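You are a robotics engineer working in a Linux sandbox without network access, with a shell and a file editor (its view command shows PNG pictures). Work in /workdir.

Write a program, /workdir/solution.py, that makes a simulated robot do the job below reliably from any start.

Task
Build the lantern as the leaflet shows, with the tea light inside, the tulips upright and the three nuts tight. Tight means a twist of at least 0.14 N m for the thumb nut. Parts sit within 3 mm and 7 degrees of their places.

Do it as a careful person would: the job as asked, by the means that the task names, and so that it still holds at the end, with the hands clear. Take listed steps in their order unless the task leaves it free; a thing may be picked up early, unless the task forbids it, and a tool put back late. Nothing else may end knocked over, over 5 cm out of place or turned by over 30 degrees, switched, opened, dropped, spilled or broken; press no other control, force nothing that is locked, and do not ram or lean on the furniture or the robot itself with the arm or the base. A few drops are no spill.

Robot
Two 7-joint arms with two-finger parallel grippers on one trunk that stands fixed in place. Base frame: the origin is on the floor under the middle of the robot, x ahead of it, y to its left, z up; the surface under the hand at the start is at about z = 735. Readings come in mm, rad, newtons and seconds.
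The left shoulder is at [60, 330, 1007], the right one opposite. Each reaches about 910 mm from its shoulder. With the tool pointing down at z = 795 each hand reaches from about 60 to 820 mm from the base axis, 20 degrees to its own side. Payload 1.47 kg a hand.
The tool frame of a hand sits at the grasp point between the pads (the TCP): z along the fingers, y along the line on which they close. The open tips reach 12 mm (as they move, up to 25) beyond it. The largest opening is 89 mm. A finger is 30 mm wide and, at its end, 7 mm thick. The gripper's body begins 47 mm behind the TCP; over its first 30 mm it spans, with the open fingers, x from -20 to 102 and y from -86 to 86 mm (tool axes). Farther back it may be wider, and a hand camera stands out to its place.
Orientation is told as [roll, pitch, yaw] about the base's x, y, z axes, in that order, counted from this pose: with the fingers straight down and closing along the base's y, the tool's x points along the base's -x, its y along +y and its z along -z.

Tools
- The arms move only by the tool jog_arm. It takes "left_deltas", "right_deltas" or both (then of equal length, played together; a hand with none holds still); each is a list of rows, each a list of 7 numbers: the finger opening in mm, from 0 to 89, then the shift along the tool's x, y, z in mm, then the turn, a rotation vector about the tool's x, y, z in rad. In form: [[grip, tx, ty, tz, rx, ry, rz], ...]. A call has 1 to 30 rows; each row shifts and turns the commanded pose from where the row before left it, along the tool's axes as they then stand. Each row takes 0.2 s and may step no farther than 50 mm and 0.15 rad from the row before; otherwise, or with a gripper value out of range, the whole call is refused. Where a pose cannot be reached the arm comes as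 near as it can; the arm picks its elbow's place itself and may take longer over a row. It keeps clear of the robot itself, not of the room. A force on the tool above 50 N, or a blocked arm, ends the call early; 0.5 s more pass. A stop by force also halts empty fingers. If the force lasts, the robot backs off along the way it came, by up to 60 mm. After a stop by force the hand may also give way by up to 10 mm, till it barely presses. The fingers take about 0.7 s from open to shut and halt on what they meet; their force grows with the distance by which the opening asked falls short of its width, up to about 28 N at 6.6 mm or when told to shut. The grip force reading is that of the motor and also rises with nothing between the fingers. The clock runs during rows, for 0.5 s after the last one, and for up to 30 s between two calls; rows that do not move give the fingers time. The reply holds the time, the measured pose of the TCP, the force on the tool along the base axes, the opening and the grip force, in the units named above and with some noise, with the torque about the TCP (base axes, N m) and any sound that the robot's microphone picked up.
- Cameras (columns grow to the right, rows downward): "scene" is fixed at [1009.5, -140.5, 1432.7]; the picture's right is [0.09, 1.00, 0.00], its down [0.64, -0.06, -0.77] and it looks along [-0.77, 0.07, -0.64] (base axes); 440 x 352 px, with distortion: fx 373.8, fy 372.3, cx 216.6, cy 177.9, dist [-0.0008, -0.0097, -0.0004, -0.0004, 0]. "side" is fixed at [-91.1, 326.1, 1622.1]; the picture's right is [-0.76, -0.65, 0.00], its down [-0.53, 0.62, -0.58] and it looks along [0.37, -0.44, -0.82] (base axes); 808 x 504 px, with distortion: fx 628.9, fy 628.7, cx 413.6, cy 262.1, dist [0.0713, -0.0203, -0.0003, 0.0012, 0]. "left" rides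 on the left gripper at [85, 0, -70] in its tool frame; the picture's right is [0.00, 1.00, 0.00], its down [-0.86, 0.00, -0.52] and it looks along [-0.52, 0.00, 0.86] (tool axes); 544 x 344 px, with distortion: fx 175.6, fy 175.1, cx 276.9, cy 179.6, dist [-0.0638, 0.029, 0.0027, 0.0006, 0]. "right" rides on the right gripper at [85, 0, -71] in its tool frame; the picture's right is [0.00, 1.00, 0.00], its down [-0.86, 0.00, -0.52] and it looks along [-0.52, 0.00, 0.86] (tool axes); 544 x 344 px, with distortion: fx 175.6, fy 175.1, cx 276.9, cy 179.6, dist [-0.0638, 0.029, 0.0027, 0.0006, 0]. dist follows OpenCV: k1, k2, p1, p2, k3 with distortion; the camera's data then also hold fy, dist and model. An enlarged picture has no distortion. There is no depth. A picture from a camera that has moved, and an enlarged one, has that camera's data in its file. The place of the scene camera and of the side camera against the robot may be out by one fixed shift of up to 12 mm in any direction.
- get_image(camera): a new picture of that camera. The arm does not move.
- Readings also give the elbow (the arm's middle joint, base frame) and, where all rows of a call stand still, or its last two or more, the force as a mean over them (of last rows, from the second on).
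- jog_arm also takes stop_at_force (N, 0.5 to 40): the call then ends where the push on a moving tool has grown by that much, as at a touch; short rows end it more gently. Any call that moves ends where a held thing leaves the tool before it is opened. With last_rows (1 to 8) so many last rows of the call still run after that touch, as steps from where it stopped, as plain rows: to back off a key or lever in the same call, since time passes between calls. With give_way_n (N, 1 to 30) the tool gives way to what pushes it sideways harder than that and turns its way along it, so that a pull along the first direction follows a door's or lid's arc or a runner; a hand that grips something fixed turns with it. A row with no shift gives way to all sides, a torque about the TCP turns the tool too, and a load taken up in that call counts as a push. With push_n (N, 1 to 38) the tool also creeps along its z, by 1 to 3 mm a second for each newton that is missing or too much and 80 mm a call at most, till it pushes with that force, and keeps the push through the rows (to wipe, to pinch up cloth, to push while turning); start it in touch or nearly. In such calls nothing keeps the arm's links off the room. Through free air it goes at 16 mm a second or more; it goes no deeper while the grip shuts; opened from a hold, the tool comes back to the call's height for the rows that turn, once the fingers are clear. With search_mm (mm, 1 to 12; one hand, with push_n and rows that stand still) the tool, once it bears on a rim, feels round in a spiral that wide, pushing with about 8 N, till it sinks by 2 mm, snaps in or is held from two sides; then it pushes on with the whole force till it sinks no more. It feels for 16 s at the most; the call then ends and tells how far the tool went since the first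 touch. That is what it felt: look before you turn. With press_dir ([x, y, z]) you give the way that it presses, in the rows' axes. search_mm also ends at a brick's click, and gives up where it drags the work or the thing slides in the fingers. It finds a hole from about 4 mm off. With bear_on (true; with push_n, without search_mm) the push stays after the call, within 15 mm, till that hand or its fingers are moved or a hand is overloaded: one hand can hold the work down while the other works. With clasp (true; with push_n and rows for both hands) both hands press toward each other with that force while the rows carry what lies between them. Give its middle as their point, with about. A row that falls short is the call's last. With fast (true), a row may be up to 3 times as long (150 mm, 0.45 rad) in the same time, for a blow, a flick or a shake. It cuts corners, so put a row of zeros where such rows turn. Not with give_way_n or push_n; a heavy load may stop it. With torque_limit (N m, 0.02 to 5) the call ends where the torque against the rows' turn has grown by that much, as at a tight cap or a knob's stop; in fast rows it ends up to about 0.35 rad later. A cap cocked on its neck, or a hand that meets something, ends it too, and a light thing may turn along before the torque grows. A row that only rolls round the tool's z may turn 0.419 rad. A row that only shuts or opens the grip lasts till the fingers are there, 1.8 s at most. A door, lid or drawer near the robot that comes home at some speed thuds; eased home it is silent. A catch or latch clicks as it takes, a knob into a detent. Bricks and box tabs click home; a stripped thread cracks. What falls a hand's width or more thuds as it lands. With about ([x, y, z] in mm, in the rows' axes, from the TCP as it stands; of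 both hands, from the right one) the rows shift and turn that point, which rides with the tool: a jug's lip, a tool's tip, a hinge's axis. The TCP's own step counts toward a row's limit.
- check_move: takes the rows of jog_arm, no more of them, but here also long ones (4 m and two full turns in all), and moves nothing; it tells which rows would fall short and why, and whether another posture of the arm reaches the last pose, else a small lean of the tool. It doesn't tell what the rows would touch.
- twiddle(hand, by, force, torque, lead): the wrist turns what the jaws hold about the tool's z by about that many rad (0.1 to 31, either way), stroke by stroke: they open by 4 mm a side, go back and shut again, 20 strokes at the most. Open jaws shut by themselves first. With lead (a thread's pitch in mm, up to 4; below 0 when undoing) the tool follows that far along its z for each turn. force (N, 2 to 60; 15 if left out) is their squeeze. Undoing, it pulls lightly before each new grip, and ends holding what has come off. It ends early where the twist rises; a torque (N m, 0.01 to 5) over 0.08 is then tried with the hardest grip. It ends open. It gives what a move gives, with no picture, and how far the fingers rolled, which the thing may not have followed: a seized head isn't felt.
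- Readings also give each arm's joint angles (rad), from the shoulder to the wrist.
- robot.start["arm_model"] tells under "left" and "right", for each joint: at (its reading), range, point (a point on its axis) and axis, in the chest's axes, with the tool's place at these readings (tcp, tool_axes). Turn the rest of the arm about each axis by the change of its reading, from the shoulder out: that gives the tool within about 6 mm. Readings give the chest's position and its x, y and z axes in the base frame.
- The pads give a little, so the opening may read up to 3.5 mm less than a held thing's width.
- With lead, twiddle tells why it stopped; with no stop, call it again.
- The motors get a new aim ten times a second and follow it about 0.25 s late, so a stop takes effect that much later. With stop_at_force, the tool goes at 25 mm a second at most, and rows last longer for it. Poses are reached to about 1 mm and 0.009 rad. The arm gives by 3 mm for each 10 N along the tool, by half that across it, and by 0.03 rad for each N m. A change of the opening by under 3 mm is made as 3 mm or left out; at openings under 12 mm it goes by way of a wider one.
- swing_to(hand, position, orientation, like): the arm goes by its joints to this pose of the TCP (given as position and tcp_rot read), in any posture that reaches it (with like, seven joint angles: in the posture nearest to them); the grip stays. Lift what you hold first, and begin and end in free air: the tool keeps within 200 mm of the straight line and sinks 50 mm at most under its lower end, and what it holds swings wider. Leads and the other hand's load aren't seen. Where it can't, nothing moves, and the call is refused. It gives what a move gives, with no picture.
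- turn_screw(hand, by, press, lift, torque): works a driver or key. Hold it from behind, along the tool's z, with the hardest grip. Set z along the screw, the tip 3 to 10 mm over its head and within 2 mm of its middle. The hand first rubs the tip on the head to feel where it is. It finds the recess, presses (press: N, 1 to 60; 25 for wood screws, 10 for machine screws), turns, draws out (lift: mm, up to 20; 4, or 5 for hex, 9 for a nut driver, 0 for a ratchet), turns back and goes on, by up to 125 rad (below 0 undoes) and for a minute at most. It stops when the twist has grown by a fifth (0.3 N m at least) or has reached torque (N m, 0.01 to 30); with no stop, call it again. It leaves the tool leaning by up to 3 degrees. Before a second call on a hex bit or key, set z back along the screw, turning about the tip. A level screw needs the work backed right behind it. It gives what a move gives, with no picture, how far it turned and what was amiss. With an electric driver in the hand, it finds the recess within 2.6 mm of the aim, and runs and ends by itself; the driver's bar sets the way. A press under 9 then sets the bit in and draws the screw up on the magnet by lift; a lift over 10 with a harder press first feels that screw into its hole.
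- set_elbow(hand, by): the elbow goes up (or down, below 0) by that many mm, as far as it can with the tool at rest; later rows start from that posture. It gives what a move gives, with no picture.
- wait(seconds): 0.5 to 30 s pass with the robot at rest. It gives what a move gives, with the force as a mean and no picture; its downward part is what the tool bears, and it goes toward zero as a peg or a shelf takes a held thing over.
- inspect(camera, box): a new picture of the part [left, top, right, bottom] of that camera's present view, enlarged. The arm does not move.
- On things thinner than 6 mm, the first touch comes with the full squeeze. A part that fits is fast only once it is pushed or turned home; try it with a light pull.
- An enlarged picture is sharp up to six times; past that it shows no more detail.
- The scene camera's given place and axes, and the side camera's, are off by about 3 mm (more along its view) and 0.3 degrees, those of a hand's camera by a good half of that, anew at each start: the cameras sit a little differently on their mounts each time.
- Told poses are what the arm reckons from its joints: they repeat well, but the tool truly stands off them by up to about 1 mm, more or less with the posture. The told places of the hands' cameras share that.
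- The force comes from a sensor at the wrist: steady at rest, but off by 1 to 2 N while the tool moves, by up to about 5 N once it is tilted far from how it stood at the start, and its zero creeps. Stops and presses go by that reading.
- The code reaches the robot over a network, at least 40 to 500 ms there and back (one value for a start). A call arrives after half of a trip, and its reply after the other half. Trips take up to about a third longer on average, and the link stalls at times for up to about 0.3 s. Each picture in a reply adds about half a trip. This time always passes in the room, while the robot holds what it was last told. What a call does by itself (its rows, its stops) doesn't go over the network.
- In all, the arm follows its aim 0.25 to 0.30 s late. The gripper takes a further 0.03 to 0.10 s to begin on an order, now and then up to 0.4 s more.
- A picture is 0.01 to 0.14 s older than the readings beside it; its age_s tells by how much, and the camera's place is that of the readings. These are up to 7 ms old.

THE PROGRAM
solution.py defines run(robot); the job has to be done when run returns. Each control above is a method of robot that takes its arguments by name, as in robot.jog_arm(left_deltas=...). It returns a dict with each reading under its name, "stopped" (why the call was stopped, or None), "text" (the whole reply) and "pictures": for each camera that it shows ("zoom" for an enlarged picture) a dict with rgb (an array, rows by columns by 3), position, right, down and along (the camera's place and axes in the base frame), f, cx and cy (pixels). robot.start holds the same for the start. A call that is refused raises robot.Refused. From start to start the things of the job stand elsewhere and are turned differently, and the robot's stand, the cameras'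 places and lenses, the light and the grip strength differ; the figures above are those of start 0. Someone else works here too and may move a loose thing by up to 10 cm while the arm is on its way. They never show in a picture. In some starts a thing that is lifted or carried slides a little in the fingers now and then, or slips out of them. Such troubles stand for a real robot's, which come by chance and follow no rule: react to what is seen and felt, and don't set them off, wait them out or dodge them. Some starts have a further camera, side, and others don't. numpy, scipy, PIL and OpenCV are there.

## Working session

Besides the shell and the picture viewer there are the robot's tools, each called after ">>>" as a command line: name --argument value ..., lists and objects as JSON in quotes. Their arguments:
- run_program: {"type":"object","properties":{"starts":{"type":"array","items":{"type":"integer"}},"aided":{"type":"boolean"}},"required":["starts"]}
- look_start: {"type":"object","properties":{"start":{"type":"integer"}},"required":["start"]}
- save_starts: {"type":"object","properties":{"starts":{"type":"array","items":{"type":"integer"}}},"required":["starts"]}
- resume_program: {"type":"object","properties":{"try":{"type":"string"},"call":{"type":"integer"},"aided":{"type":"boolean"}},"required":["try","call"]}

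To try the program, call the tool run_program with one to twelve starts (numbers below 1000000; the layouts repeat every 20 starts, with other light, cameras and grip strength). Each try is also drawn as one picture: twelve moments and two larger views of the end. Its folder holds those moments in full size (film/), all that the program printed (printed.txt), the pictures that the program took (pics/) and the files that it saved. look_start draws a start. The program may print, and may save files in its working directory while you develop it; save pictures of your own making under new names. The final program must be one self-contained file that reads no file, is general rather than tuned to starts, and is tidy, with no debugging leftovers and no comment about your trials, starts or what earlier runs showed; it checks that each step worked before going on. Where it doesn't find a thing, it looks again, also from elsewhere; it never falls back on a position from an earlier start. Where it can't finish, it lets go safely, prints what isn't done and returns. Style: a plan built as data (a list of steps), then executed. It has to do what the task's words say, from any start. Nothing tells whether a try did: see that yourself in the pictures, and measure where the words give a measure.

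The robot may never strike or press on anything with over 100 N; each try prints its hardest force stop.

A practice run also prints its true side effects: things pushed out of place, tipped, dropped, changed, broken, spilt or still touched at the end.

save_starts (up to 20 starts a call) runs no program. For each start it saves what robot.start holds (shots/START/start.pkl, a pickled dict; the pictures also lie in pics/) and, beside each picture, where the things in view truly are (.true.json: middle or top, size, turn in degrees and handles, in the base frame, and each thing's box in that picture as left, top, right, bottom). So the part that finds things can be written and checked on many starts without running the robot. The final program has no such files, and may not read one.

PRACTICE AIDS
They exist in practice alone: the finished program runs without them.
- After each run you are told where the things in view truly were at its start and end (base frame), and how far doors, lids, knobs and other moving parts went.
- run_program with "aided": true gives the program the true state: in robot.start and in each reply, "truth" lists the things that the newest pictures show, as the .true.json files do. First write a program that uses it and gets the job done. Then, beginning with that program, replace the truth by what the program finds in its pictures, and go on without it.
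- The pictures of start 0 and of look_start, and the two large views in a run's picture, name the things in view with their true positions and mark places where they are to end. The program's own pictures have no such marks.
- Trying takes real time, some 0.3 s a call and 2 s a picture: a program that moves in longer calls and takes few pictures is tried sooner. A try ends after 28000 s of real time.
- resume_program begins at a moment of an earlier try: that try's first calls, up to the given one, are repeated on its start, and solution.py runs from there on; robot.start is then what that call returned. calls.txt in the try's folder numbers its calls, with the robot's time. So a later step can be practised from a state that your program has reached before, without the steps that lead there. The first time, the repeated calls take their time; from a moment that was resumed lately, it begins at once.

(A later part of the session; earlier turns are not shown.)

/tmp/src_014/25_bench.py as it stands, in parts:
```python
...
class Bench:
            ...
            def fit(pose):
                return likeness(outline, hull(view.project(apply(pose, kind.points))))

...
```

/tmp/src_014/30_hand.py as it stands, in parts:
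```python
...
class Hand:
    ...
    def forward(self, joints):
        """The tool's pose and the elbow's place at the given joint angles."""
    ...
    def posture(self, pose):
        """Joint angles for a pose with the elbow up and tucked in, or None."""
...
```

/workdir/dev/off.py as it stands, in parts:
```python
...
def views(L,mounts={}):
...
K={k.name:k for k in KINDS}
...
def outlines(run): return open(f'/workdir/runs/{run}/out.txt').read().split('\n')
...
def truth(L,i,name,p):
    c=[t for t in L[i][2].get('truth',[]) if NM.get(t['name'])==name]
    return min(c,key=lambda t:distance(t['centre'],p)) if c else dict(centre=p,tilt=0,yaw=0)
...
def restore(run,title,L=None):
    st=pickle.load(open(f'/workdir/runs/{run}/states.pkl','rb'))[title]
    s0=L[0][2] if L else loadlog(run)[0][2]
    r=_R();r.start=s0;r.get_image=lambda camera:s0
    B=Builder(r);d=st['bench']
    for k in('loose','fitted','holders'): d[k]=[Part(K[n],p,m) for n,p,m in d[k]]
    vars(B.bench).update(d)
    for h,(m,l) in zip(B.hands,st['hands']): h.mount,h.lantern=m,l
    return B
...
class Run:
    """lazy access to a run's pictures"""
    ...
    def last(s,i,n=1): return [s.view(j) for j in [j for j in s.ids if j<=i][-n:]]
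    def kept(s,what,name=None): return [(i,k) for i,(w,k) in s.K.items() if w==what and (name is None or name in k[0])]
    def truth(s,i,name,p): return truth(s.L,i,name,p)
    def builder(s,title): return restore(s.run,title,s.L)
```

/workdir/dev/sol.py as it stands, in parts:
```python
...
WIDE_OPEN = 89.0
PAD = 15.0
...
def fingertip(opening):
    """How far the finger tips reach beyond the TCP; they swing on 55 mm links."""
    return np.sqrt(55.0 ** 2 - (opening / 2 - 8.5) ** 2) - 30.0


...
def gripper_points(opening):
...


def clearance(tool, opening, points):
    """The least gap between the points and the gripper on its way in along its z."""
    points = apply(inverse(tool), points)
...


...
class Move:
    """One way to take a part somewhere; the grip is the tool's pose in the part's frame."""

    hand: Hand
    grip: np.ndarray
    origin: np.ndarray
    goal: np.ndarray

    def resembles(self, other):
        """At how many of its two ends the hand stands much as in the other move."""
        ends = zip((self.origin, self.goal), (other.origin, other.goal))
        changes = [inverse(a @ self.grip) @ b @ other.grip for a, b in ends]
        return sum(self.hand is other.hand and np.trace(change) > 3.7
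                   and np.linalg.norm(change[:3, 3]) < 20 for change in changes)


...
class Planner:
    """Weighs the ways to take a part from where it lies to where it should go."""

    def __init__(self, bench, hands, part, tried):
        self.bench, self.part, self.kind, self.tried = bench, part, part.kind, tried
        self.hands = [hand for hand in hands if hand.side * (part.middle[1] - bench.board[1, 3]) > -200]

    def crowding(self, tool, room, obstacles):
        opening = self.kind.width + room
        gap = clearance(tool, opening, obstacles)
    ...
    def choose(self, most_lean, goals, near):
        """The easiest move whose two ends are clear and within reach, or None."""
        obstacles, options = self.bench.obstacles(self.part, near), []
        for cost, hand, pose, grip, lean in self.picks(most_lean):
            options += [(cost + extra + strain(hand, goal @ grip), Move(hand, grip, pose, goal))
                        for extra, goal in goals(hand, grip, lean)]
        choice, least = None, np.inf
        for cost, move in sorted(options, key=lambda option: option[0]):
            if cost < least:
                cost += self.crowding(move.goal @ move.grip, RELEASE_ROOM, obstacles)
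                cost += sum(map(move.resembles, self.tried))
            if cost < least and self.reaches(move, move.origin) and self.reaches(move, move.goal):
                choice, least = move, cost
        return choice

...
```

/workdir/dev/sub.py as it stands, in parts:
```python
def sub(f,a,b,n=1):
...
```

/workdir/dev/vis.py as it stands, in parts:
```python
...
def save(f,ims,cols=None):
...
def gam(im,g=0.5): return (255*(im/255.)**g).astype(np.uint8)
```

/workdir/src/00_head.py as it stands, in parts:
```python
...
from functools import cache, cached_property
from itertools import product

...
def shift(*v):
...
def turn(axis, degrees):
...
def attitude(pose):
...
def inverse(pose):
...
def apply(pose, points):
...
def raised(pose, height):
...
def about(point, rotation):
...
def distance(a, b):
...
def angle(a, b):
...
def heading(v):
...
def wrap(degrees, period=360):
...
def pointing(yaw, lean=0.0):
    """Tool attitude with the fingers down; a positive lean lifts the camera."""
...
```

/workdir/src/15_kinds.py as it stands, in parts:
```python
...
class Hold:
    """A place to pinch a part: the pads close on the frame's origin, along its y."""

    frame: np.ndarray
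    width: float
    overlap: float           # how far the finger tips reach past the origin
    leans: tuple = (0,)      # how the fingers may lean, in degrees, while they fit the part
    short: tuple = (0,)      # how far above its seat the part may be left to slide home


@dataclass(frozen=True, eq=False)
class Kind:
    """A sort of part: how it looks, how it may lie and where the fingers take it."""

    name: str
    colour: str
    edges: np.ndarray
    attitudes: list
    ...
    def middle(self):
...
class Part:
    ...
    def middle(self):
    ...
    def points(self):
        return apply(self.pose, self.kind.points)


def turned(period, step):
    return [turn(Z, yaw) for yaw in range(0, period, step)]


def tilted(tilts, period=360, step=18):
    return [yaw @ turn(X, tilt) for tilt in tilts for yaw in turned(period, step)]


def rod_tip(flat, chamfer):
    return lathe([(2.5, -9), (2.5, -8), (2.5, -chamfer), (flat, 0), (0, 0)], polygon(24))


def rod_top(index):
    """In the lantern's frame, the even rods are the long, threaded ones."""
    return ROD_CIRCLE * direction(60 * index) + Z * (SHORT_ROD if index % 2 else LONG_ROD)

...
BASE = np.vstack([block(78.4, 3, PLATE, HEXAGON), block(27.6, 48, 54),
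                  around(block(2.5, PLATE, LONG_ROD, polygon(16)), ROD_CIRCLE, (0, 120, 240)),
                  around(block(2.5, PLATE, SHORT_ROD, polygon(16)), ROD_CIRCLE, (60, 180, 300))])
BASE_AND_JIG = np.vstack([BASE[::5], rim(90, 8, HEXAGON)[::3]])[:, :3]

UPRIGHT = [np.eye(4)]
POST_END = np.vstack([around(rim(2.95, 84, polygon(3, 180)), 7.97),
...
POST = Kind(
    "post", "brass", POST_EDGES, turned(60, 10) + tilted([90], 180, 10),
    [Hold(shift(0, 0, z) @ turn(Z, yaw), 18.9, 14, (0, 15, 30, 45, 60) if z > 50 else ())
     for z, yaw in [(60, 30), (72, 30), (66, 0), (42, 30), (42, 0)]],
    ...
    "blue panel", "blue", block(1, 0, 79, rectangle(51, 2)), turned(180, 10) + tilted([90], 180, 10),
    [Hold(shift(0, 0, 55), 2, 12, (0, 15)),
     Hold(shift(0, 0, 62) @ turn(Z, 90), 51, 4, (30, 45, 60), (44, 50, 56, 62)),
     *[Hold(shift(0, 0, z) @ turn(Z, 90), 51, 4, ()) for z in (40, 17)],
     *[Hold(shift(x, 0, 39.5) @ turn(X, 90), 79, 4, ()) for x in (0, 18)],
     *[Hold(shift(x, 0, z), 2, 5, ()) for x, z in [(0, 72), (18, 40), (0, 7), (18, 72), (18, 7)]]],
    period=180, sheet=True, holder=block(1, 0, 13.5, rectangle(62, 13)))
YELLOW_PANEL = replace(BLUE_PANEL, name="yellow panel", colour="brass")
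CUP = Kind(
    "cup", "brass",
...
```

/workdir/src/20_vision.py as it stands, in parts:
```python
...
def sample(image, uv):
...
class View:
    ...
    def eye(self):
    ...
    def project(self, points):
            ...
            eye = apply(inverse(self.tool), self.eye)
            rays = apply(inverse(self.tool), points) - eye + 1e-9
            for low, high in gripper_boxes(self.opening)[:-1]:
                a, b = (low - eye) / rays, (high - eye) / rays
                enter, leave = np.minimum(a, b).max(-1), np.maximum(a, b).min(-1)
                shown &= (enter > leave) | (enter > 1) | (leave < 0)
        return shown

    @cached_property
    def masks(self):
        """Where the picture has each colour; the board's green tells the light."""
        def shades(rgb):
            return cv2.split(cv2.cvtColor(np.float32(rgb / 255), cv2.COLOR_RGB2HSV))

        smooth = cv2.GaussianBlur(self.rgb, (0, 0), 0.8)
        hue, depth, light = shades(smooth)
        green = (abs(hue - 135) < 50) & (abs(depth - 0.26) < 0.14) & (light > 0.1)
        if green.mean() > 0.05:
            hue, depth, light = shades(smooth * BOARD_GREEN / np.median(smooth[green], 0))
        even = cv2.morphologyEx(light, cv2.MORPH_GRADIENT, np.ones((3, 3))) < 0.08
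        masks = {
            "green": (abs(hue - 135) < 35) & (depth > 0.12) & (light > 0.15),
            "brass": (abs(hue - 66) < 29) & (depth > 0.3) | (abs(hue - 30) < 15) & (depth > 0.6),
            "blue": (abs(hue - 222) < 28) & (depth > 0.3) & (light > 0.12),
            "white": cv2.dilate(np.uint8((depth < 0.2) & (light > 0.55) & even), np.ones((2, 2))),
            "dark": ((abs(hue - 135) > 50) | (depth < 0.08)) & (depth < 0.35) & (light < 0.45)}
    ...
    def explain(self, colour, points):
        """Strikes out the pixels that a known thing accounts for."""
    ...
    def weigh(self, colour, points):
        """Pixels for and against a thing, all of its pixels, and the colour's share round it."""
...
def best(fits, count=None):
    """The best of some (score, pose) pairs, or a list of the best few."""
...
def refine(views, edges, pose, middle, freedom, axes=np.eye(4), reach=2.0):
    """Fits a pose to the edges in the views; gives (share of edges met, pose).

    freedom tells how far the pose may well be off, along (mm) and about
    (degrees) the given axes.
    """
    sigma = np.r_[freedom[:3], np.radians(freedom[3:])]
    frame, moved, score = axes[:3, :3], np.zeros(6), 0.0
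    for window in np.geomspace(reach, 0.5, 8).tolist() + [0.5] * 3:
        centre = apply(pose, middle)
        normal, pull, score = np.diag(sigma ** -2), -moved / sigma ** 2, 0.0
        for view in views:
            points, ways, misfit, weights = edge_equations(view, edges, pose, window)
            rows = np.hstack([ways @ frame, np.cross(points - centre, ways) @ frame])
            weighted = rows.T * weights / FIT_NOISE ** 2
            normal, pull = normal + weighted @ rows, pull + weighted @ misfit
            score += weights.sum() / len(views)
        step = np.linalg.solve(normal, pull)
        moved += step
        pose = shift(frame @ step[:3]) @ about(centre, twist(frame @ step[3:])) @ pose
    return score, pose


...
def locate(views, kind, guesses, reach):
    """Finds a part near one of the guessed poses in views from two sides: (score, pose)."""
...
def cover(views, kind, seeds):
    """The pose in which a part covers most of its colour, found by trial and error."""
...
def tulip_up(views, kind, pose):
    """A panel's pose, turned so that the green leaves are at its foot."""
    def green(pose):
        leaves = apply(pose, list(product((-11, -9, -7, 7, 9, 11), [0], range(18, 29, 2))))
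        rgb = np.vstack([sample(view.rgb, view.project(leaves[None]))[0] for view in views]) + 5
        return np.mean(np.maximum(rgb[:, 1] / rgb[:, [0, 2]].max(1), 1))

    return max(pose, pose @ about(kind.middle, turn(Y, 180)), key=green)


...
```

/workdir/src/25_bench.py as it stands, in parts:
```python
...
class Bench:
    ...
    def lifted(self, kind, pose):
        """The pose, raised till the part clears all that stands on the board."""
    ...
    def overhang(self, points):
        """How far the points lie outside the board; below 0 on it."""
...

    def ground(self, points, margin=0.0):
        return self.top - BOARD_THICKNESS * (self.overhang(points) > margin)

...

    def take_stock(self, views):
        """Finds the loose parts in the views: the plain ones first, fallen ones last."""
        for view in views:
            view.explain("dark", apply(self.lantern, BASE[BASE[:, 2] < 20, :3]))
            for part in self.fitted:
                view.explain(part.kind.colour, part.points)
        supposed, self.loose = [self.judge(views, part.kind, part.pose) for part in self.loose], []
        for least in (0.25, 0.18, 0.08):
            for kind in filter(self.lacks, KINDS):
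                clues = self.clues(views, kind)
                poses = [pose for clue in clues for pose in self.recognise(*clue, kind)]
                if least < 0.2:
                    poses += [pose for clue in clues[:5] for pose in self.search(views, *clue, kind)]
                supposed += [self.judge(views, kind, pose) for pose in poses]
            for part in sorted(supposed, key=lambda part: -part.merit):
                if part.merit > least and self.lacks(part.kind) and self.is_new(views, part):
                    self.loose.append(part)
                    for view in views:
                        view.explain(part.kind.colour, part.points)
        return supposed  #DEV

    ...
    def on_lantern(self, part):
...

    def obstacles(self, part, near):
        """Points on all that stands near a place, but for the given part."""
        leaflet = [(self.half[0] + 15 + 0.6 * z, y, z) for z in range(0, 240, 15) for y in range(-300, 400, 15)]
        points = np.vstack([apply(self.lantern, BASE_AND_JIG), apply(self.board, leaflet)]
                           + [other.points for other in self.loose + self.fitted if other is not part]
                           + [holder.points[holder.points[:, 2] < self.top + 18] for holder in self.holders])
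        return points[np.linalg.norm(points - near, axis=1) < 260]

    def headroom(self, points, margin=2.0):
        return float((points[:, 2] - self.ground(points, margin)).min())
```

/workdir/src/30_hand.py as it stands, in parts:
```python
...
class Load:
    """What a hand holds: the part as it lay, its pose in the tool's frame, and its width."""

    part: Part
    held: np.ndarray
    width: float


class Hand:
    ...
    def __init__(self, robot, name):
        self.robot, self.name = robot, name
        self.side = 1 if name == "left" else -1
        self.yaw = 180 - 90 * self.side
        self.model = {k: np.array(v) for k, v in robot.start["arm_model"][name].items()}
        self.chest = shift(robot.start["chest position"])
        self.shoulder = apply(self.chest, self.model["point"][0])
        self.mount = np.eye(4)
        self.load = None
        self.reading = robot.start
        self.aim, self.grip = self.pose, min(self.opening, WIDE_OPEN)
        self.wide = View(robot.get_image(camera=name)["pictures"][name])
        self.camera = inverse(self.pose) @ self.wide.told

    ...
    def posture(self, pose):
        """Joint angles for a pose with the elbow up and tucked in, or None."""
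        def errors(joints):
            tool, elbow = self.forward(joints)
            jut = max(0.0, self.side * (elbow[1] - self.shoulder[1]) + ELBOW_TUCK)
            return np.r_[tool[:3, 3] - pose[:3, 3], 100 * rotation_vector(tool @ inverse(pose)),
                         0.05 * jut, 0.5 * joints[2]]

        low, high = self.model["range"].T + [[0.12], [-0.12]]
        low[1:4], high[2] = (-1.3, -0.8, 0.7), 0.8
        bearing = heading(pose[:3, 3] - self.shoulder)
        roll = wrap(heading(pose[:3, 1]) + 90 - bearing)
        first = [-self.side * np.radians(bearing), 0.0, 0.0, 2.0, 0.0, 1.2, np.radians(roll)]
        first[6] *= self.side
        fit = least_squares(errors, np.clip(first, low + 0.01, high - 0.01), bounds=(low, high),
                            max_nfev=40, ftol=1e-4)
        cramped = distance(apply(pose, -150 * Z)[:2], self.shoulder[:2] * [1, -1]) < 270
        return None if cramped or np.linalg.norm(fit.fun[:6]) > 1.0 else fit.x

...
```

```bash
cd /workdir && cat > src/40_moves.py <<'E'
# --------------------------------------------------------- choosing a grip

FINGER_ROOMS, RELEASE_ROOM, FLOOR_GAP = (20.0, 10.0), 12.0, 1.2


@dataclass(frozen=True, eq=False)
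class Move:
    """One way to take a part somewhere; the grip is the tool's pose in the part's frame."""

    cost: float
    hand: Hand
    hold: Hold
    opening: float
    grip: np.ndarray
    origin: np.ndarray
    goal: np.ndarray = None

    def resembles(self, other):
        """At how many of its two ends the hand stands much as in the other move."""
        ends = zip((self.origin, self.goal), (other.origin, other.goal))
        changes = [inverse(a @ self.grip) @ b @ other.grip for a, b in ends]
        return sum(self.hand is other.hand and np.trace(change) > 3.7
                   and np.linalg.norm(change[:3, 3]) < 20 for change in changes)


def cheapest(moves):
    return sorted(moves, key=lambda move: move.cost)


class Planner:
    """Weighs the ways to take a part from where it lies to where it should go."""

    def __init__(self, bench, hands, part, tried):
        self.bench, self.part, self.kind, self.tried = bench, part, part.kind, tried
        self.hands = [hand for hand in hands if hand.side * bench.across(part.middle) > -200]

    def strain(self, hand, tool):
        """How awkward a pose is; the wrist should not stand out beside the board."""
        bench, arm = self.bench, tool[:3, 3] - hand.shoulder
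        roll = wrap(heading(tool[:3, 1]) + 90 - heading(arm)) + 35 * hand.side
        tip, wrist = (abs(bench.across(apply(tool, -back * Z))) for back in (0, 300))
        terms = [angle(tool[:3, 2], -Z) / 30, roll / 130, (np.linalg.norm(arm[:2]) - 400) / 200,
                 max(0.0, wrist - max(tip, bench.half[1])) / 15]
        return float(np.square(terms).sum())

    def crowding(self, tool, opening, obstacles):
        gap = clearance(tool, opening, obstacles)
        low = self.bench.headroom(apply(tool, gripper_points(opening))) < -0.1
        return np.inf if low or gap < 1.5 else max(0.0, 10 - gap) / 4

    def stances(self, fitting):
        """Gives (cost, hold, the part's pose, the tool's pose) for each way to pinch the part."""
        for (rank, hold), pose in product(enumerate(self.kind.holds), self.part.likes):
            for lean in range(-180, 180, 15):
                if abs(lean) in hold.leans or not fitting:
                    tool = pose @ hold.tool(lean)
                    balance = distance(hold.frame[:3, 3], self.kind.middle) / 30
                    if tool[2, 2] < -0.45:
                        yield rank / 4 + abs(lean) / 30 if fitting else balance, hold, pose, tool

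    def picks(self, fitting):
        """The ways to take the part up; by a corner of the pads if it lies low."""
        bench, found = self.bench, []
        obstacles = np.vstack([bench.obstacles(self.part, self.part.middle), self.part.points])
        for cost, hold, pose, tool in self.stances(fitting):
            corner = tool[:3, :3] @ [PAD * np.clip(-4 * tool[2, 0], -1, 1), 0, hold.overlap]
            lack = -bench.headroom(apply(tool, gripper_points(hold.width)))
            spare = -corner[2] - lack - 0.9
            share = max(0.0, lack + min(FLOOR_GAP, spare / 2)) / -corner[2]
            tool = shift(-share * corner) @ tool
            if spare >= 0:
                openings = {min(hold.width + room, WIDE_OPEN) for room in FINGER_ROOMS}
                crowding, opening = min((self.crowding(tool, o, obstacles), o) for o in openings)
                found += [Move(cost + share + crowding + self.strain(hand, tool),
                               hand, hold, opening, inverse(pose) @ tool, pose)
                          for hand in self.hands if crowding < np.inf]
        reached = (move for move in cheapest(found)[:200] if self.reaches(move, move.origin))
        return list(islice(reached, 24))

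    def choose(self, picks, goals):
        """The easiest move whose two ends are clear and within reach, or None."""
        options = [replace(pick, goal=goal,
                           cost=pick.cost + cost + self.strain(pick.hand, goal @ pick.grip))
                   for pick in picks for cost, goal in goals(pick)]
        choice, least = None, np.inf
        for move in cheapest(options):
            if move.cost >= least:
                break
            obstacles = self.bench.obstacles(self.part, move.goal[:3, 3], strays=False)
            cost = (move.cost + 1.5 * sum(map(move.resembles, self.tried))
                    + self.crowding(move.goal @ move.grip, move.hold.release, obstacles))
            if cost < least and self.reaches(move, move.goal):
                choice, least = replace(move, cost=cost), cost
        return choice

    def reaches(self, move, pose):
        return all(move.hand.posture(end @ move.grip) is not None
                   for end in (pose, self.bench.lifted(self.kind, pose)))

    def to_seat(self, seat):
        """A move that takes the part straight to its seat."""
        def goals(pick):
            return [(short / 30, raised(pick.hand.lantern @ seat @ spin, short))
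                    for spin, short in product(self.kind.spins, pick.hold.short)]

        return self.choose(self.picks(fitting=True), goals)

    def to_rest(self):
        """A move that leaves the part in a free place on the board, on its foot if it can."""
        bench, kind = self.bench, self.kind
        spots = {hand: bench.free_spot(self.part, hand.shoulder) for hand in self.hands}

        def goals(pick):
            for lean, roll in product(range(-60, 61, 15), (0, -30, 30) if kind.sheet else (0,)):
                goal = turn(X, roll) @ pointing(0, lean) @ inverse(pick.grip)
                goal = attitude(goal) @ shift(-kind.middle)
                tilt = round(angle(goal[:3, 1 if kind.sheet else 2], Z))
                hang = -apply(goal, kind.shell if kind.sheet else kind.points)[:, 2].min()
                tips = apply(goal @ pick.grip, gripper_points(pick.hold.width))[:, 2].min()
                drop = max(0.0, -hang - tips)
                if drop < 15 and (tilt <= kind.steady or tilt % 90 == 0):
                    cost = drop / 4 + tilt / (30 if tilt <= kind.steady else 10)
                    for yaw in turned(360, 30):
                        yield cost, shift(spots[pick.hand] + (hang + drop) * Z) @ yaw @ goal

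        picks = self.picks(fitting=False)
        return self.choose(picks, goals)


E
cat > /tmp/e.py <<'E'
from sub import sub
sub('src/00_head.py','import product','import islice, product')
f='src/15_kinds.py'
sub(f,'''may be left to slide home
''','''may be left to slide home

    @property
    def release(self):
        return min(self.width + RELEASE_ROOM, WIDE_OPEN)

    def tool(self, lean=0):
        """The tool's pose in the part's frame."""
        return self.frame @ pointing(0, lean) @ shift(0, 0, self.overlap - fingertip(self.width))
''')
sub(f,'''    @cached_property
    def bite(self):''','''    @cached_property
    def spins(self):
        return turned(360, self.period or 15)

    @cached_property
    def flip(self):
        return about(self.middle, turn(Y, 180))

    @cached_property
    def bite(self):''')
sub(f,'''        return apply(self.pose, self.kind.points)
''','''        return apply(self.pose, self.kind.points)

    @property
    def upright(self):
        return angle(self.pose[:3, 2], Z) < 5

    @property
    def holder(self):
        """Points on the pin or the stand that keeps it upright."""
        held = self.upright and self.kind.holder is not None
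        return apply(self.pose, self.kind.holder[::3, :3]) if held else np.zeros((0, 3))

    @property
    def likes(self):
        """All the poses that leave it looking as it lies."""
        ends = UPRIGHT + [self.kind.flip] * self.kind.reversible
        return [self.pose @ end @ spin for end in ends for spin in self.kind.spins]
''')
sub(f,'''    [Hold(shift(0, 0, 55), 2, 12, (0, 15)),
     Hold(shift(0, 0, 62) @ turn(Z, 90), 51, 4, (30, 45, 60), (44, 50, 56, 62)),
     *[Hold(shift(0, 0, z) @ turn(Z, 90), 51, 4, ()) for z in (40, 17)],
     *[Hold(shift(x, 0, 39.5) @ turn(X, 90), 79, 4, ()) for x in (0, 18)],
     *[Hold(shift(x, 0, z), 2, 5, ()) for x, z in [(0, 72), (18, 40), (0, 7), (18, 72), (18, 7)]]],
    period=180, sheet=True,''','''    [Hold(shift(0, 0, 55), 2, 12, (0, 15)),
     Hold(shift(0, 0, 64), 2, 8, (15, 30, 45, 60), (20, 30, 40)),
     Hold(shift(0, 0, 62) @ turn(Z, 90), 51, 4, (30, 45, 60), (32, 40, 48, 56)),
     *[Hold(shift(0, 0, z) @ turn(Z, 90), 51, 4, ()) for z in (8, 24, 40, 72)],
     *[Hold(shift(x, 0, 39.5) @ turn(X, 90) @ face, 79, 4, ())
       for x in (0, 18) for face in turned(360, 180)],
     *[Hold(shift(x, 0, z), 2, 5, ()) for x in (-18, 0, 18) for z in (7, 40, 72)]],
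    period=180, steady=60, sheet=True,''')
sub(f,'''turned(60, 10) + tilted([90], 180, 10),
    [Hold(shift(0, 0, z) @''','''turned(60, 10) + [lying @ roll for lying in LYING for roll in turned(60, 30)],
    [Hold(shift(0, 0, z) @''')
sub(f,'tilted([90], 180, 10)','LYING',0)
sub(f,'UPRIGHT = [np.eye(4)]','UPRIGHT, LYING = [np.eye(4)], tilted([90], 180, 10)')
sub('src/20_vision.py','pose @ about(kind.middle, turn(Y, 180))','pose @ kind.flip')
f='src/30_hand.py'
sub(f,'''    part: Part
    held''','''    part: Part
    hold: Hold
    held''')
sub(f,'''        return None if cramped or np''','''        jutting = self.side * self.forward(fit.x)[1][1] > max(340, self.side * pose[1, 3])
        return None if cramped or jutting or np''')
sub(f,"        self.mount = np.eye(4)\n","        self.mount, self.lantern = np.eye(4), None\n")
f='src/25_bench.py'
s=open(f).read()
a=s.index('    def obstacles(');b=s.index('    def headroom(')
s=s[:a]+'''    def obstacles(self, part, near, strays=True):
        """Points on all that stands near a place, but for the given part."""
        leaflet = [(self.half[0] + 3 + 0.6 * max(0, z - 30), y, z)
                   for z in range(0, 240, 15) for y in range(-300, 400, 15)]
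        others = [other for other in self.loose
                  if other is not part and (strays or not self.on_lantern(other))]
        points = np.vstack([apply(self.lantern, BASE_AND_JIG), apply(self.board, leaflet),
                            *(other.points for other in others + self.fitted),
                            *(other.holder for other in others), *self.holders])
        return points[np.linalg.norm(points - near, axis=1) < 330]

    def free_spot(self, part, shoulder):
        """A roomy place on the board, near the part and handy for an arm."""
        def worth(spot):
            obstacles = self.obstacles(part, spot)
            gaps = np.linalg.norm((obstacles - spot)[:, :2], axis=1) - (obstacles - spot)[:, 2] / 4
            room = min(gaps.min(initial=999), 25 - self.overhang(spot), part.kind.size + 70)
            stretch = max(0.0, abs(distance(spot[:2], shoulder[:2]) - 450) - 130)
            return room - distance(spot, part.middle) / 20 - stretch / 2

        steps = [np.arange(part.kind.size + 5 - half, half - part.kind.size, 20) for half in self.half]
        return max(apply(self.board, list(product(*steps, [0]))), key=worth)

'''+s[b:]
s=s.replace('''    def ground(self''','''    def across(self, point):
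        """How far a point lies to the left of the board's middle."""
        return apply(inverse(self.board), point)[1]

    def ground(self''')
s=s.replace('''        for view in views:
            view.explain("dark", apply(self.lantern, BASE[BASE[:, 2] < 20, :3]))
            for part in self.fitted:
                view.explain(part.kind.colour, part.points)
''','''        self.discount(views, self.fitted)
''')
s=s.replace('''    def take_stock(''','''    def discount(self, views, parts):
        """Strikes the base and some known parts out of the views."""
        for view in views:
            view.explain("dark", apply(self.lantern, BASE[BASE[:, 2] < 20, :3]))
            for part in parts:
                view.explain(part.kind.colour, part.points)

    def pinpoint(self, views, part):
        """Fits a part to close views of where it was thought to lie: (score, colour, pose)."""
        def rated(score, pose):
            pose = self.settled(kind, tulip_up(views, kind, pose) if kind.sheet else pose)
            return score * colour_share(views, kind, pose), (score, pose)

        kind = part.kind
        self.discount(views, [other for other in self.loose + self.fitted
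                              if other is not part and other.upright])
        guesses = [shift(part.middle) @ stance @ shift(-kind.middle) for stance in kind.attitudes]
        fits = [locate(views, kind, [part.pose] + guesses, 8 + kind.size / 3),
                locate(views, kind, [cover(views, kind, [part.middle])], 8)]
        return fits

    def take_stock(''')
open(f,'w').write(s)
E
dev/py /tmp/e.py; dev/build.sh; cat > /tmp/e.py <<'E'
from sub import sub
sub('dev/off.py',"""    for k in('loose','fitted','holders'): d[k]=[Part(K[n],p,m) for n,p,m in d[k]]
""","""    for k in('loose','fitted','refuted'): d[k]=[Part(K[n],p,m) for n,p,m in d.get(k,[])]
    d['holders']=[Part(K[h[0]],h[1]).holder if isinstance(h,tuple) else h for h in d['holders']]
""")
sub('dev/rec.py',"'holders'): d[k]","'refuted'): d[k]")
E
dev/py /tmp/e.py; cat > dev/meas.py <<'E'
from off import *
def titles(R):
    T={};
    for l in outlines(R.run):
        if ' == ' in l: T[int(l.split()[0])]=' '.join(l.split()[2:-1])
    return lambda i:T[max(k for k in T if k<i)]
if __name__=='__main__':
  for run in sys.argv[1:]:
    R=Run(run);tt=titles(R);seen={}
    for i,(name,p0,p1) in R.kept('measure'):
        k=K[name];key=(name,tuple(np.rint(apply(p0,k.middle)[:2]/25)))
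        if key in seen: continue
        seen[key]=1
        b=R.builder(tt(i)).bench;part=Part(k,p0);b.loose=[p for p in b.loose if distance(p.middle,part.middle)>k.size and p.merit>.3];V=R.last(i,2)
        t=R.truth(i,name,part.middle);out=''
        for s,p in b.pinpoint(V,part):
            pro,con,n,sp=np.sum([v.weigh(k.colour,apply(p,k.shell)) for v in V],0)
            out+=f' | {s:.2f} c{pro/(pro+con+10):.2f} d{distance(apply(p,k.middle),t["centre"]):4.1f} t{angle(p[:3,2],Z):3.0f}'
            if k.sheet: out+=f' up{tulip_up(V,k,p)[2,2]:.0f}'
        print(run[4:],i,name[:4],'true',round(distance(t['centre'],part.middle)),t['tilt'],out,flush=True)
E
(dev/py dev/meas.py 014_start7 014_start10 > /tmp/o1 &  dev/py dev/meas.py 014_start17 014_start4 > /tmp/o2; wait); cat /tmp/o1 /tmp/o2
```

```text
start7 112 cup true 3 30  | 0.59 c0.99 d 1.4 t 29 | 0.59 c0.99 d 1.4 t 29
start7 144 tea  true 1 0  | 0.64 c0.96 d 1.1 t  0 | 0.64 c0.96 d 1.1 t  0
start7 177 post true 0 0  | 0.36 c0.89 d 1.7 t  1 | 0.36 c0.88 d 2.4 t178
start7 210 post true 1 0  | 0.49 c0.83 d 2.4 t  3 | 0.49 c0.84 d 2.2 t178
start7 246 post true 0 0  | 0.49 c0.89 d 1.2 t  2 | 0.49 c0.88 d 2.2 t178
start7 279 post true 1 0  | 0.49 c0.92 d 0.7 t  0 | 0.49 c0.89 d 2.8 t177
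start7 312 post true 0 0  | 0.50 c0.81 d 0.7 t  0 | 0.51 c0.81 d 0.7 t180
start7 345 post true 0 0  | 0.48 c0.88 d 0.5 t  0 | 0.49 c0.85 d 2.2 t178
start7 381 blue true 3 2  | 0.58 c0.77 d 0.5 t  3 up1 | 0.58 c0.77 d 0.5 t177 up1
start7 420 blue true 1 2  | 0.63 c0.77 d 0.7 t  2 up1 | 0.63 c0.77 d 0.8 t178 up1
start7 454 blue true 3 2  | 0.52 c0.77 d 0.6 t  2 up1 | 0.52 c0.77 d 0.6 t178 up1
start7 492 yell true 2 2  | 0.53 c0.94 d 1.7 t  1 up1 | 0.53 c0.94 d 1.7 t  1 up1
start7 526 yell true 3 2  | 0.58 c0.95 d 0.8 t  2 up1 | 0.49 c0.85 d 7.6 t177 up1
start7 560 yell true 1 2  | 0.58 c0.95 d 1.3 t  5 up1 | 0.56 c0.96 d 0.7 t176 up1
start7 595 ring true 2 0  | 0.84 c0.99 d 1.3 t  0 | 0.83 c0.99 d 1.3 t180
start7 626 nut true 0 0  | 0.52 c0.73 d 1.2 t  3 | 0.52 c0.74 d 1.3 t  2
start7 663 nut true 0 0  | 0.62 c0.69 d 0.9 t  2 | 0.62 c0.69 d 0.9 t178
start7 700 nut true 0 0  | 0.66 c0.74 d 2.0 t  2 | 0.66 c0.74 d 2.0 t178
start7 737 roof true 8 0  | 0.69 c1.00 d 2.8 t  0 | 0.69 c1.00 d 2.8 t  0
start10 112 cup true 4 0  | 0.61 c0.91 d 1.3 t  0 | 0.61 c0.91 d 1.3 t  1
start10 146 tea  true 3 0  | 0.82 c0.96 d 1.6 t  0 | 0.83 c0.96 d 1.6 t  0
start10 191 post true 1 0  | 0.68 c0.85 d 0.6 t  1 | 0.68 c0.85 d 0.6 t180
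start10 227 post true 2 0  | 0.62 c0.87 d 1.4 t  1 | 0.62 c0.87 d 1.4 t  1
start10 260 post true 1 0  | 0.63 c0.85 d 0.8 t  0 | 0.63 c0.85 d 0.7 t180
start10 295 post true 1 0  | 0.61 c0.84 d 1.0 t  0 | 0.61 c0.84 d 1.0 t179
start10 359 post true 1 0  | 0.67 c0.92 d 1.0 t  0 | 0.67 c0.92 d 1.0 t180
start10 394 post true 1 0  | 0.68 c0.87 d 1.1 t  1 | 0.67 c0.87 d 1.1 t179
start10 427 blue true 3 2  | 0.55 c0.77 d 0.6 t  4 up1 | 0.55 c0.76 d 0.5 t176 up1
start10 450 blue true 14 0  | 0.55 c0.61 d 1.2 t  0 up1 | 0.55 c0.62 d 1.1 t180 up1
start10 456 blue true 4 2  | 0.59 c0.79 d 2.1 t  1 up1 | 0.60 c0.79 d 0.9 t176 up1
start10 479 blue true 51 90  | 0.27 c0.33 d37.1 t 91 up0 | 0.33 c0.95 d 3.7 t 82 up0
start10 485 blue true 3 2  | 0.55 c0.88 d 2.2 t  1 up1 | 0.30 c0.73 d63.8 t144 up-1
start10 543 blue true 1 90  | 0.75 c0.96 d 2.9 t 91 up-0 | 0.64 c0.95 d 2.9 t 92 up0
start10 1209 yell true 249 2  | 0.40 c0.00 d245.2 t  5 up1 | 0.30 c0.01 d289.1 t 27 up1
start10 1317 yell true 222 2  | 0.31 c0.00 d213.0 t 12 up1 | 0.48 c0.00 d303.2 t179 up1
start10 1323 yell true 3 2  | 0.55 c0.96 d 1.0 t  4 up1 | 0.48 c0.87 d 6.5 t178 up1
start10 1357 yell true 6 4  | 0.53 c0.93 d 0.6 t  6 up1 | 0.45 c0.90 d10.4 t171 up1
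start10 1391 yell true 5 2  | 0.55 c0.95 d 1.3 t  1 up1 | 0.55 c0.95 d 1.3 t179 up1
start10 1426 ring true 3 0  | 0.72 c0.99 d 1.7 t  0 | 0.72 c0.99 d 1.7 t  0
start10 1457 nut true 0 0  | 0.60 c0.83 d 3.2 t  1 | 0.60 c0.83 d 3.2 t178
start10 1499 nut true 0 0  | 0.54 c0.78 d 2.8 t  1 | 0.54 c0.78 d 2.8 t178
start10 1539 nut true 0 0  | 0.52 c0.72 d 2.4 t  3 | 0.52 c0.72 d 2.4 t  3
start10 1579 roof true 6 13  | 0.59 c0.98 d 1.3 t 13 | 0.30 c0.97 d 4.8 t 10
start17 113 cup true 2 0  | 0.50 c0.92 d 0.6 t  3 | 0.50 c0.92 d 0.6 t  3
start17 146 tea  true 3 0  | 0.61 c0.96 d 1.0 t  0 | 0.60 c0.96 d 1.1 t  0
start17 183 post true 1 0  | 0.75 c0.92 d 1.1 t  0 | 0.75 c0.92 d 1.0 t180
start17 219 post true 2 0  | 0.66 c0.87 d 0.6 t  0 | 0.66 c0.88 d 0.5 t180
start17 255 post true 1 0  | 0.73 c0.88 d 0.7 t  0 | 0.72 c0.88 d 0.8 t180
start17 291 post true 1 0  | 0.71 c0.92 d 0.4 t  0 | 0.72 c0.92 d 0.8 t180
start17 324 post true 1 0  | 0.64 c0.88 d 0.9 t  1 | 0.64 c0.89 d 0.5 t180
start17 360 post true 2 0  | 0.49 c0.92 d 1.1 t  0 | 0.49 c0.91 d 1.3 t179
start17 396 blue true 2 2  | 0.56 c0.79 d 0.9 t  2 up1 | 0.56 c0.79 d 0.9 t178 up1
start17 430 blue true 3 2  | 0.56 c0.79 d 1.2 t  2 up1 | 0.56 c0.79 d 1.2 t178 up1
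start17 464 blue true 3 2  | 0.51 c0.79 d 0.8 t  4 up1 | 0.51 c0.79 d 0.8 t176 up1
start17 502 yell true 2 2  | 0.53 c0.96 d 1.3 t  3 up1 | 0.55 c0.86 d 7.0 t  3 up1
start17 543 yell true 1 3  | 0.54 c0.94 d 1.1 t  5 up1 | 0.51 c0.95 d 1.0 t177 up1
start17 577 yell true 3 3  | 0.53 c0.96 d 1.9 t  1 up1 | 0.53 c0.88 d 5.6 t  2 up1
start17 612 ring true 1 0  | 0.81 c0.99 d 0.7 t  0 | 0.81 c1.00 d 0.7 t  0
start17 649 nut true 0 0  | 0.52 c0.74 d 2.1 t  2 | 0.51 c0.74 d 2.0 t  2
start17 691 nut true 0 0  | 0.64 c0.68 d 1.1 t  2 | 0.63 c0.68 d 1.1 t  2
start17 728 nut true 0 0  | 0.58 c0.87 d 2.6 t 90 | 0.36 c0.78 d 8.1 t 83
start17 751 nut true 0 0  | 0.68 c0.74 d 4.8 t  2 | 0.68 c0.75 d 4.8 t178
start17 793 roof true 6 15  | 0.56 c0.98 d 2.2 t 15 | 0.56 c0.98 d 2.2 t 15
start4 113 cup true 7 0  | 0.50 c0.88 d 1.1 t  1 | 0.51 c0.88 d 1.1 t  1
start4 146 tea  true 2 0  | 0.54 c0.95 d 0.7 t  1 | 0.53 c0.95 d 0.7 t  0
start4 176 tea  true 2 0  | 0.56 c0.97 d 0.7 t  0 | 0.56 c0.97 d 0.8 t  0
start4 208 post true 1 0  | 0.60 c0.86 d 1.0 t  0 | 0.60 c0.86 d 1.3 t179
start4 244 post true 1 0  | 0.55 c0.86 d 0.7 t  1 | 0.55 c0.86 d 0.7 t179
start4 277 post true 1 0  | 0.69 c0.88 d 0.7 t  0 | 0.70 c0.88 d 0.8 t180
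start4 318 post true 1 0  | 0.61 c0.93 d 0.4 t  0 | 0.61 c0.93 d 0.4 t180
start4 351 post true 2 0  | 0.69 c0.87 d 1.1 t  0 | 0.25 c0.78 d 6.9 t179
start4 384 post true 2 0  | 0.73 c0.88 d 0.6 t  0 | 0.74 c0.88 d 0.5 t180
start4 417 post true 1 0  | 0.75 c0.92 d 0.7 t  0 | 0.76 c0.92 d 0.9 t180
start4 450 blue true 1 2  | 0.60 c0.77 d 0.7 t  2 up-1 | 0.60 c0.78 d 0.7 t178 up-1
start4 484 blue true 1 2  | 0.61 c0.78 d 0.8 t  2 up1 | 0.60 c0.78 d 0.8 t178 up1
start4 525 blue true 10 90  | 0.51 c0.98 d 0.7 t 90 up0 | 0.50 c0.98 d 0.7 t 90 up0
start4 740 yell true 239 2  | 0.49 c0.24 d246.8 t  0 up1 | 0.28 c0.07 d260.5 t164 up-1
start4 773 yell true 215 2  | 0.35 c0.00 d211.2 t 74 up0 | 0.37 c0.34 d245.3 t  1 up1
start4 780 yell true 2 2  | 0.46 c0.95 d 1.5 t  1 up1 | 0.40 c0.83 d 8.1 t  2 up1
start4 814 yell true 2 2  | 0.49 c0.95 d 1.6 t  1 up1 | 0.47 c0.91 d 3.1 t  1 up1
start4 848 yell true 2 2  | 0.50 c0.93 d 1.8 t  4 up1 | 0.47 c0.87 d 5.1 t  2 up1
start4 883 ring true 3 0  | 0.77 c0.99 d 1.2 t  0 | 0.77 c0.99 d 1.2 t180
start4 924 nut true 0 0  | 0.55 c0.90 d 1.0 t 90 | 0.58 c0.90 d 1.0 t 90
start4 947 nut true 0 0  | 0.71 c0.74 d 5.0 t  1 | 0.70 c0.74 d 5.1 t178
start4 984 nut true 0 0  | 0.60 c0.87 d 1.3 t 90 | 0.26 c0.79 d 2.7 t138
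start4 1007 nut true 0 0  | 0.53 c0.80 d 5.6 t  1 | 0.53 c0.80 d 5.7 t  1
start4 1044 nut true 0 0  | 0.62 c0.92 d 4.8 t 90 | 0.62 c0.92 d 4.8 t 90
start4 1067 nut true 0 0  | 0.65 c0.74 d 5.1 t  2 | 0.64 c0.74 d 5.1 t178
start4 1104 roof true 10 0  | 0.58 c0.99 d 3.0 t  0 | 0.59 c0.99 d 2.9 t  0
```

```bash
cd /workdir && cat > /tmp/a.py <<'E'
from off import *
ims=[];F=[]
for run,i in (('014_start4',450),('014_start4',525),('014_start4',814),('014_start10',543),('014_start7',492),('014_start7',381)):
    R=Run(run);V=R.last(i,2);name,p0,p1=R.K[i][1];k=K[name]
    p=best([locate(V,k,[cover(V,k,[apply(p0,k.middle)])],8),locate(V,k,[p1],8)])[1];p=tulip_up(V,k,p)
    for v in V:
        if i==450: ims.append(gam(v.rgb,.7))
        x,z=np.meshgrid(np.arange(-30,30,.5),np.arange(84,-5,-.5))
        F.append(gam(sample(v.rgb,v.project(apply(p,np.dstack([x,0*x+np.sign(apply(inverse(p),v.eye)[1]),z])))),.8))
A=np.hstack(ims);B=np.hstack(F)
save('/tmp/a.png',np.vstack([np.pad(A,[(0,0),(0,B.shape[1]-A.shape[1]),(0,0)]),B]))
E
dev/py /tmp/a.py
```

```text
(no output)
```

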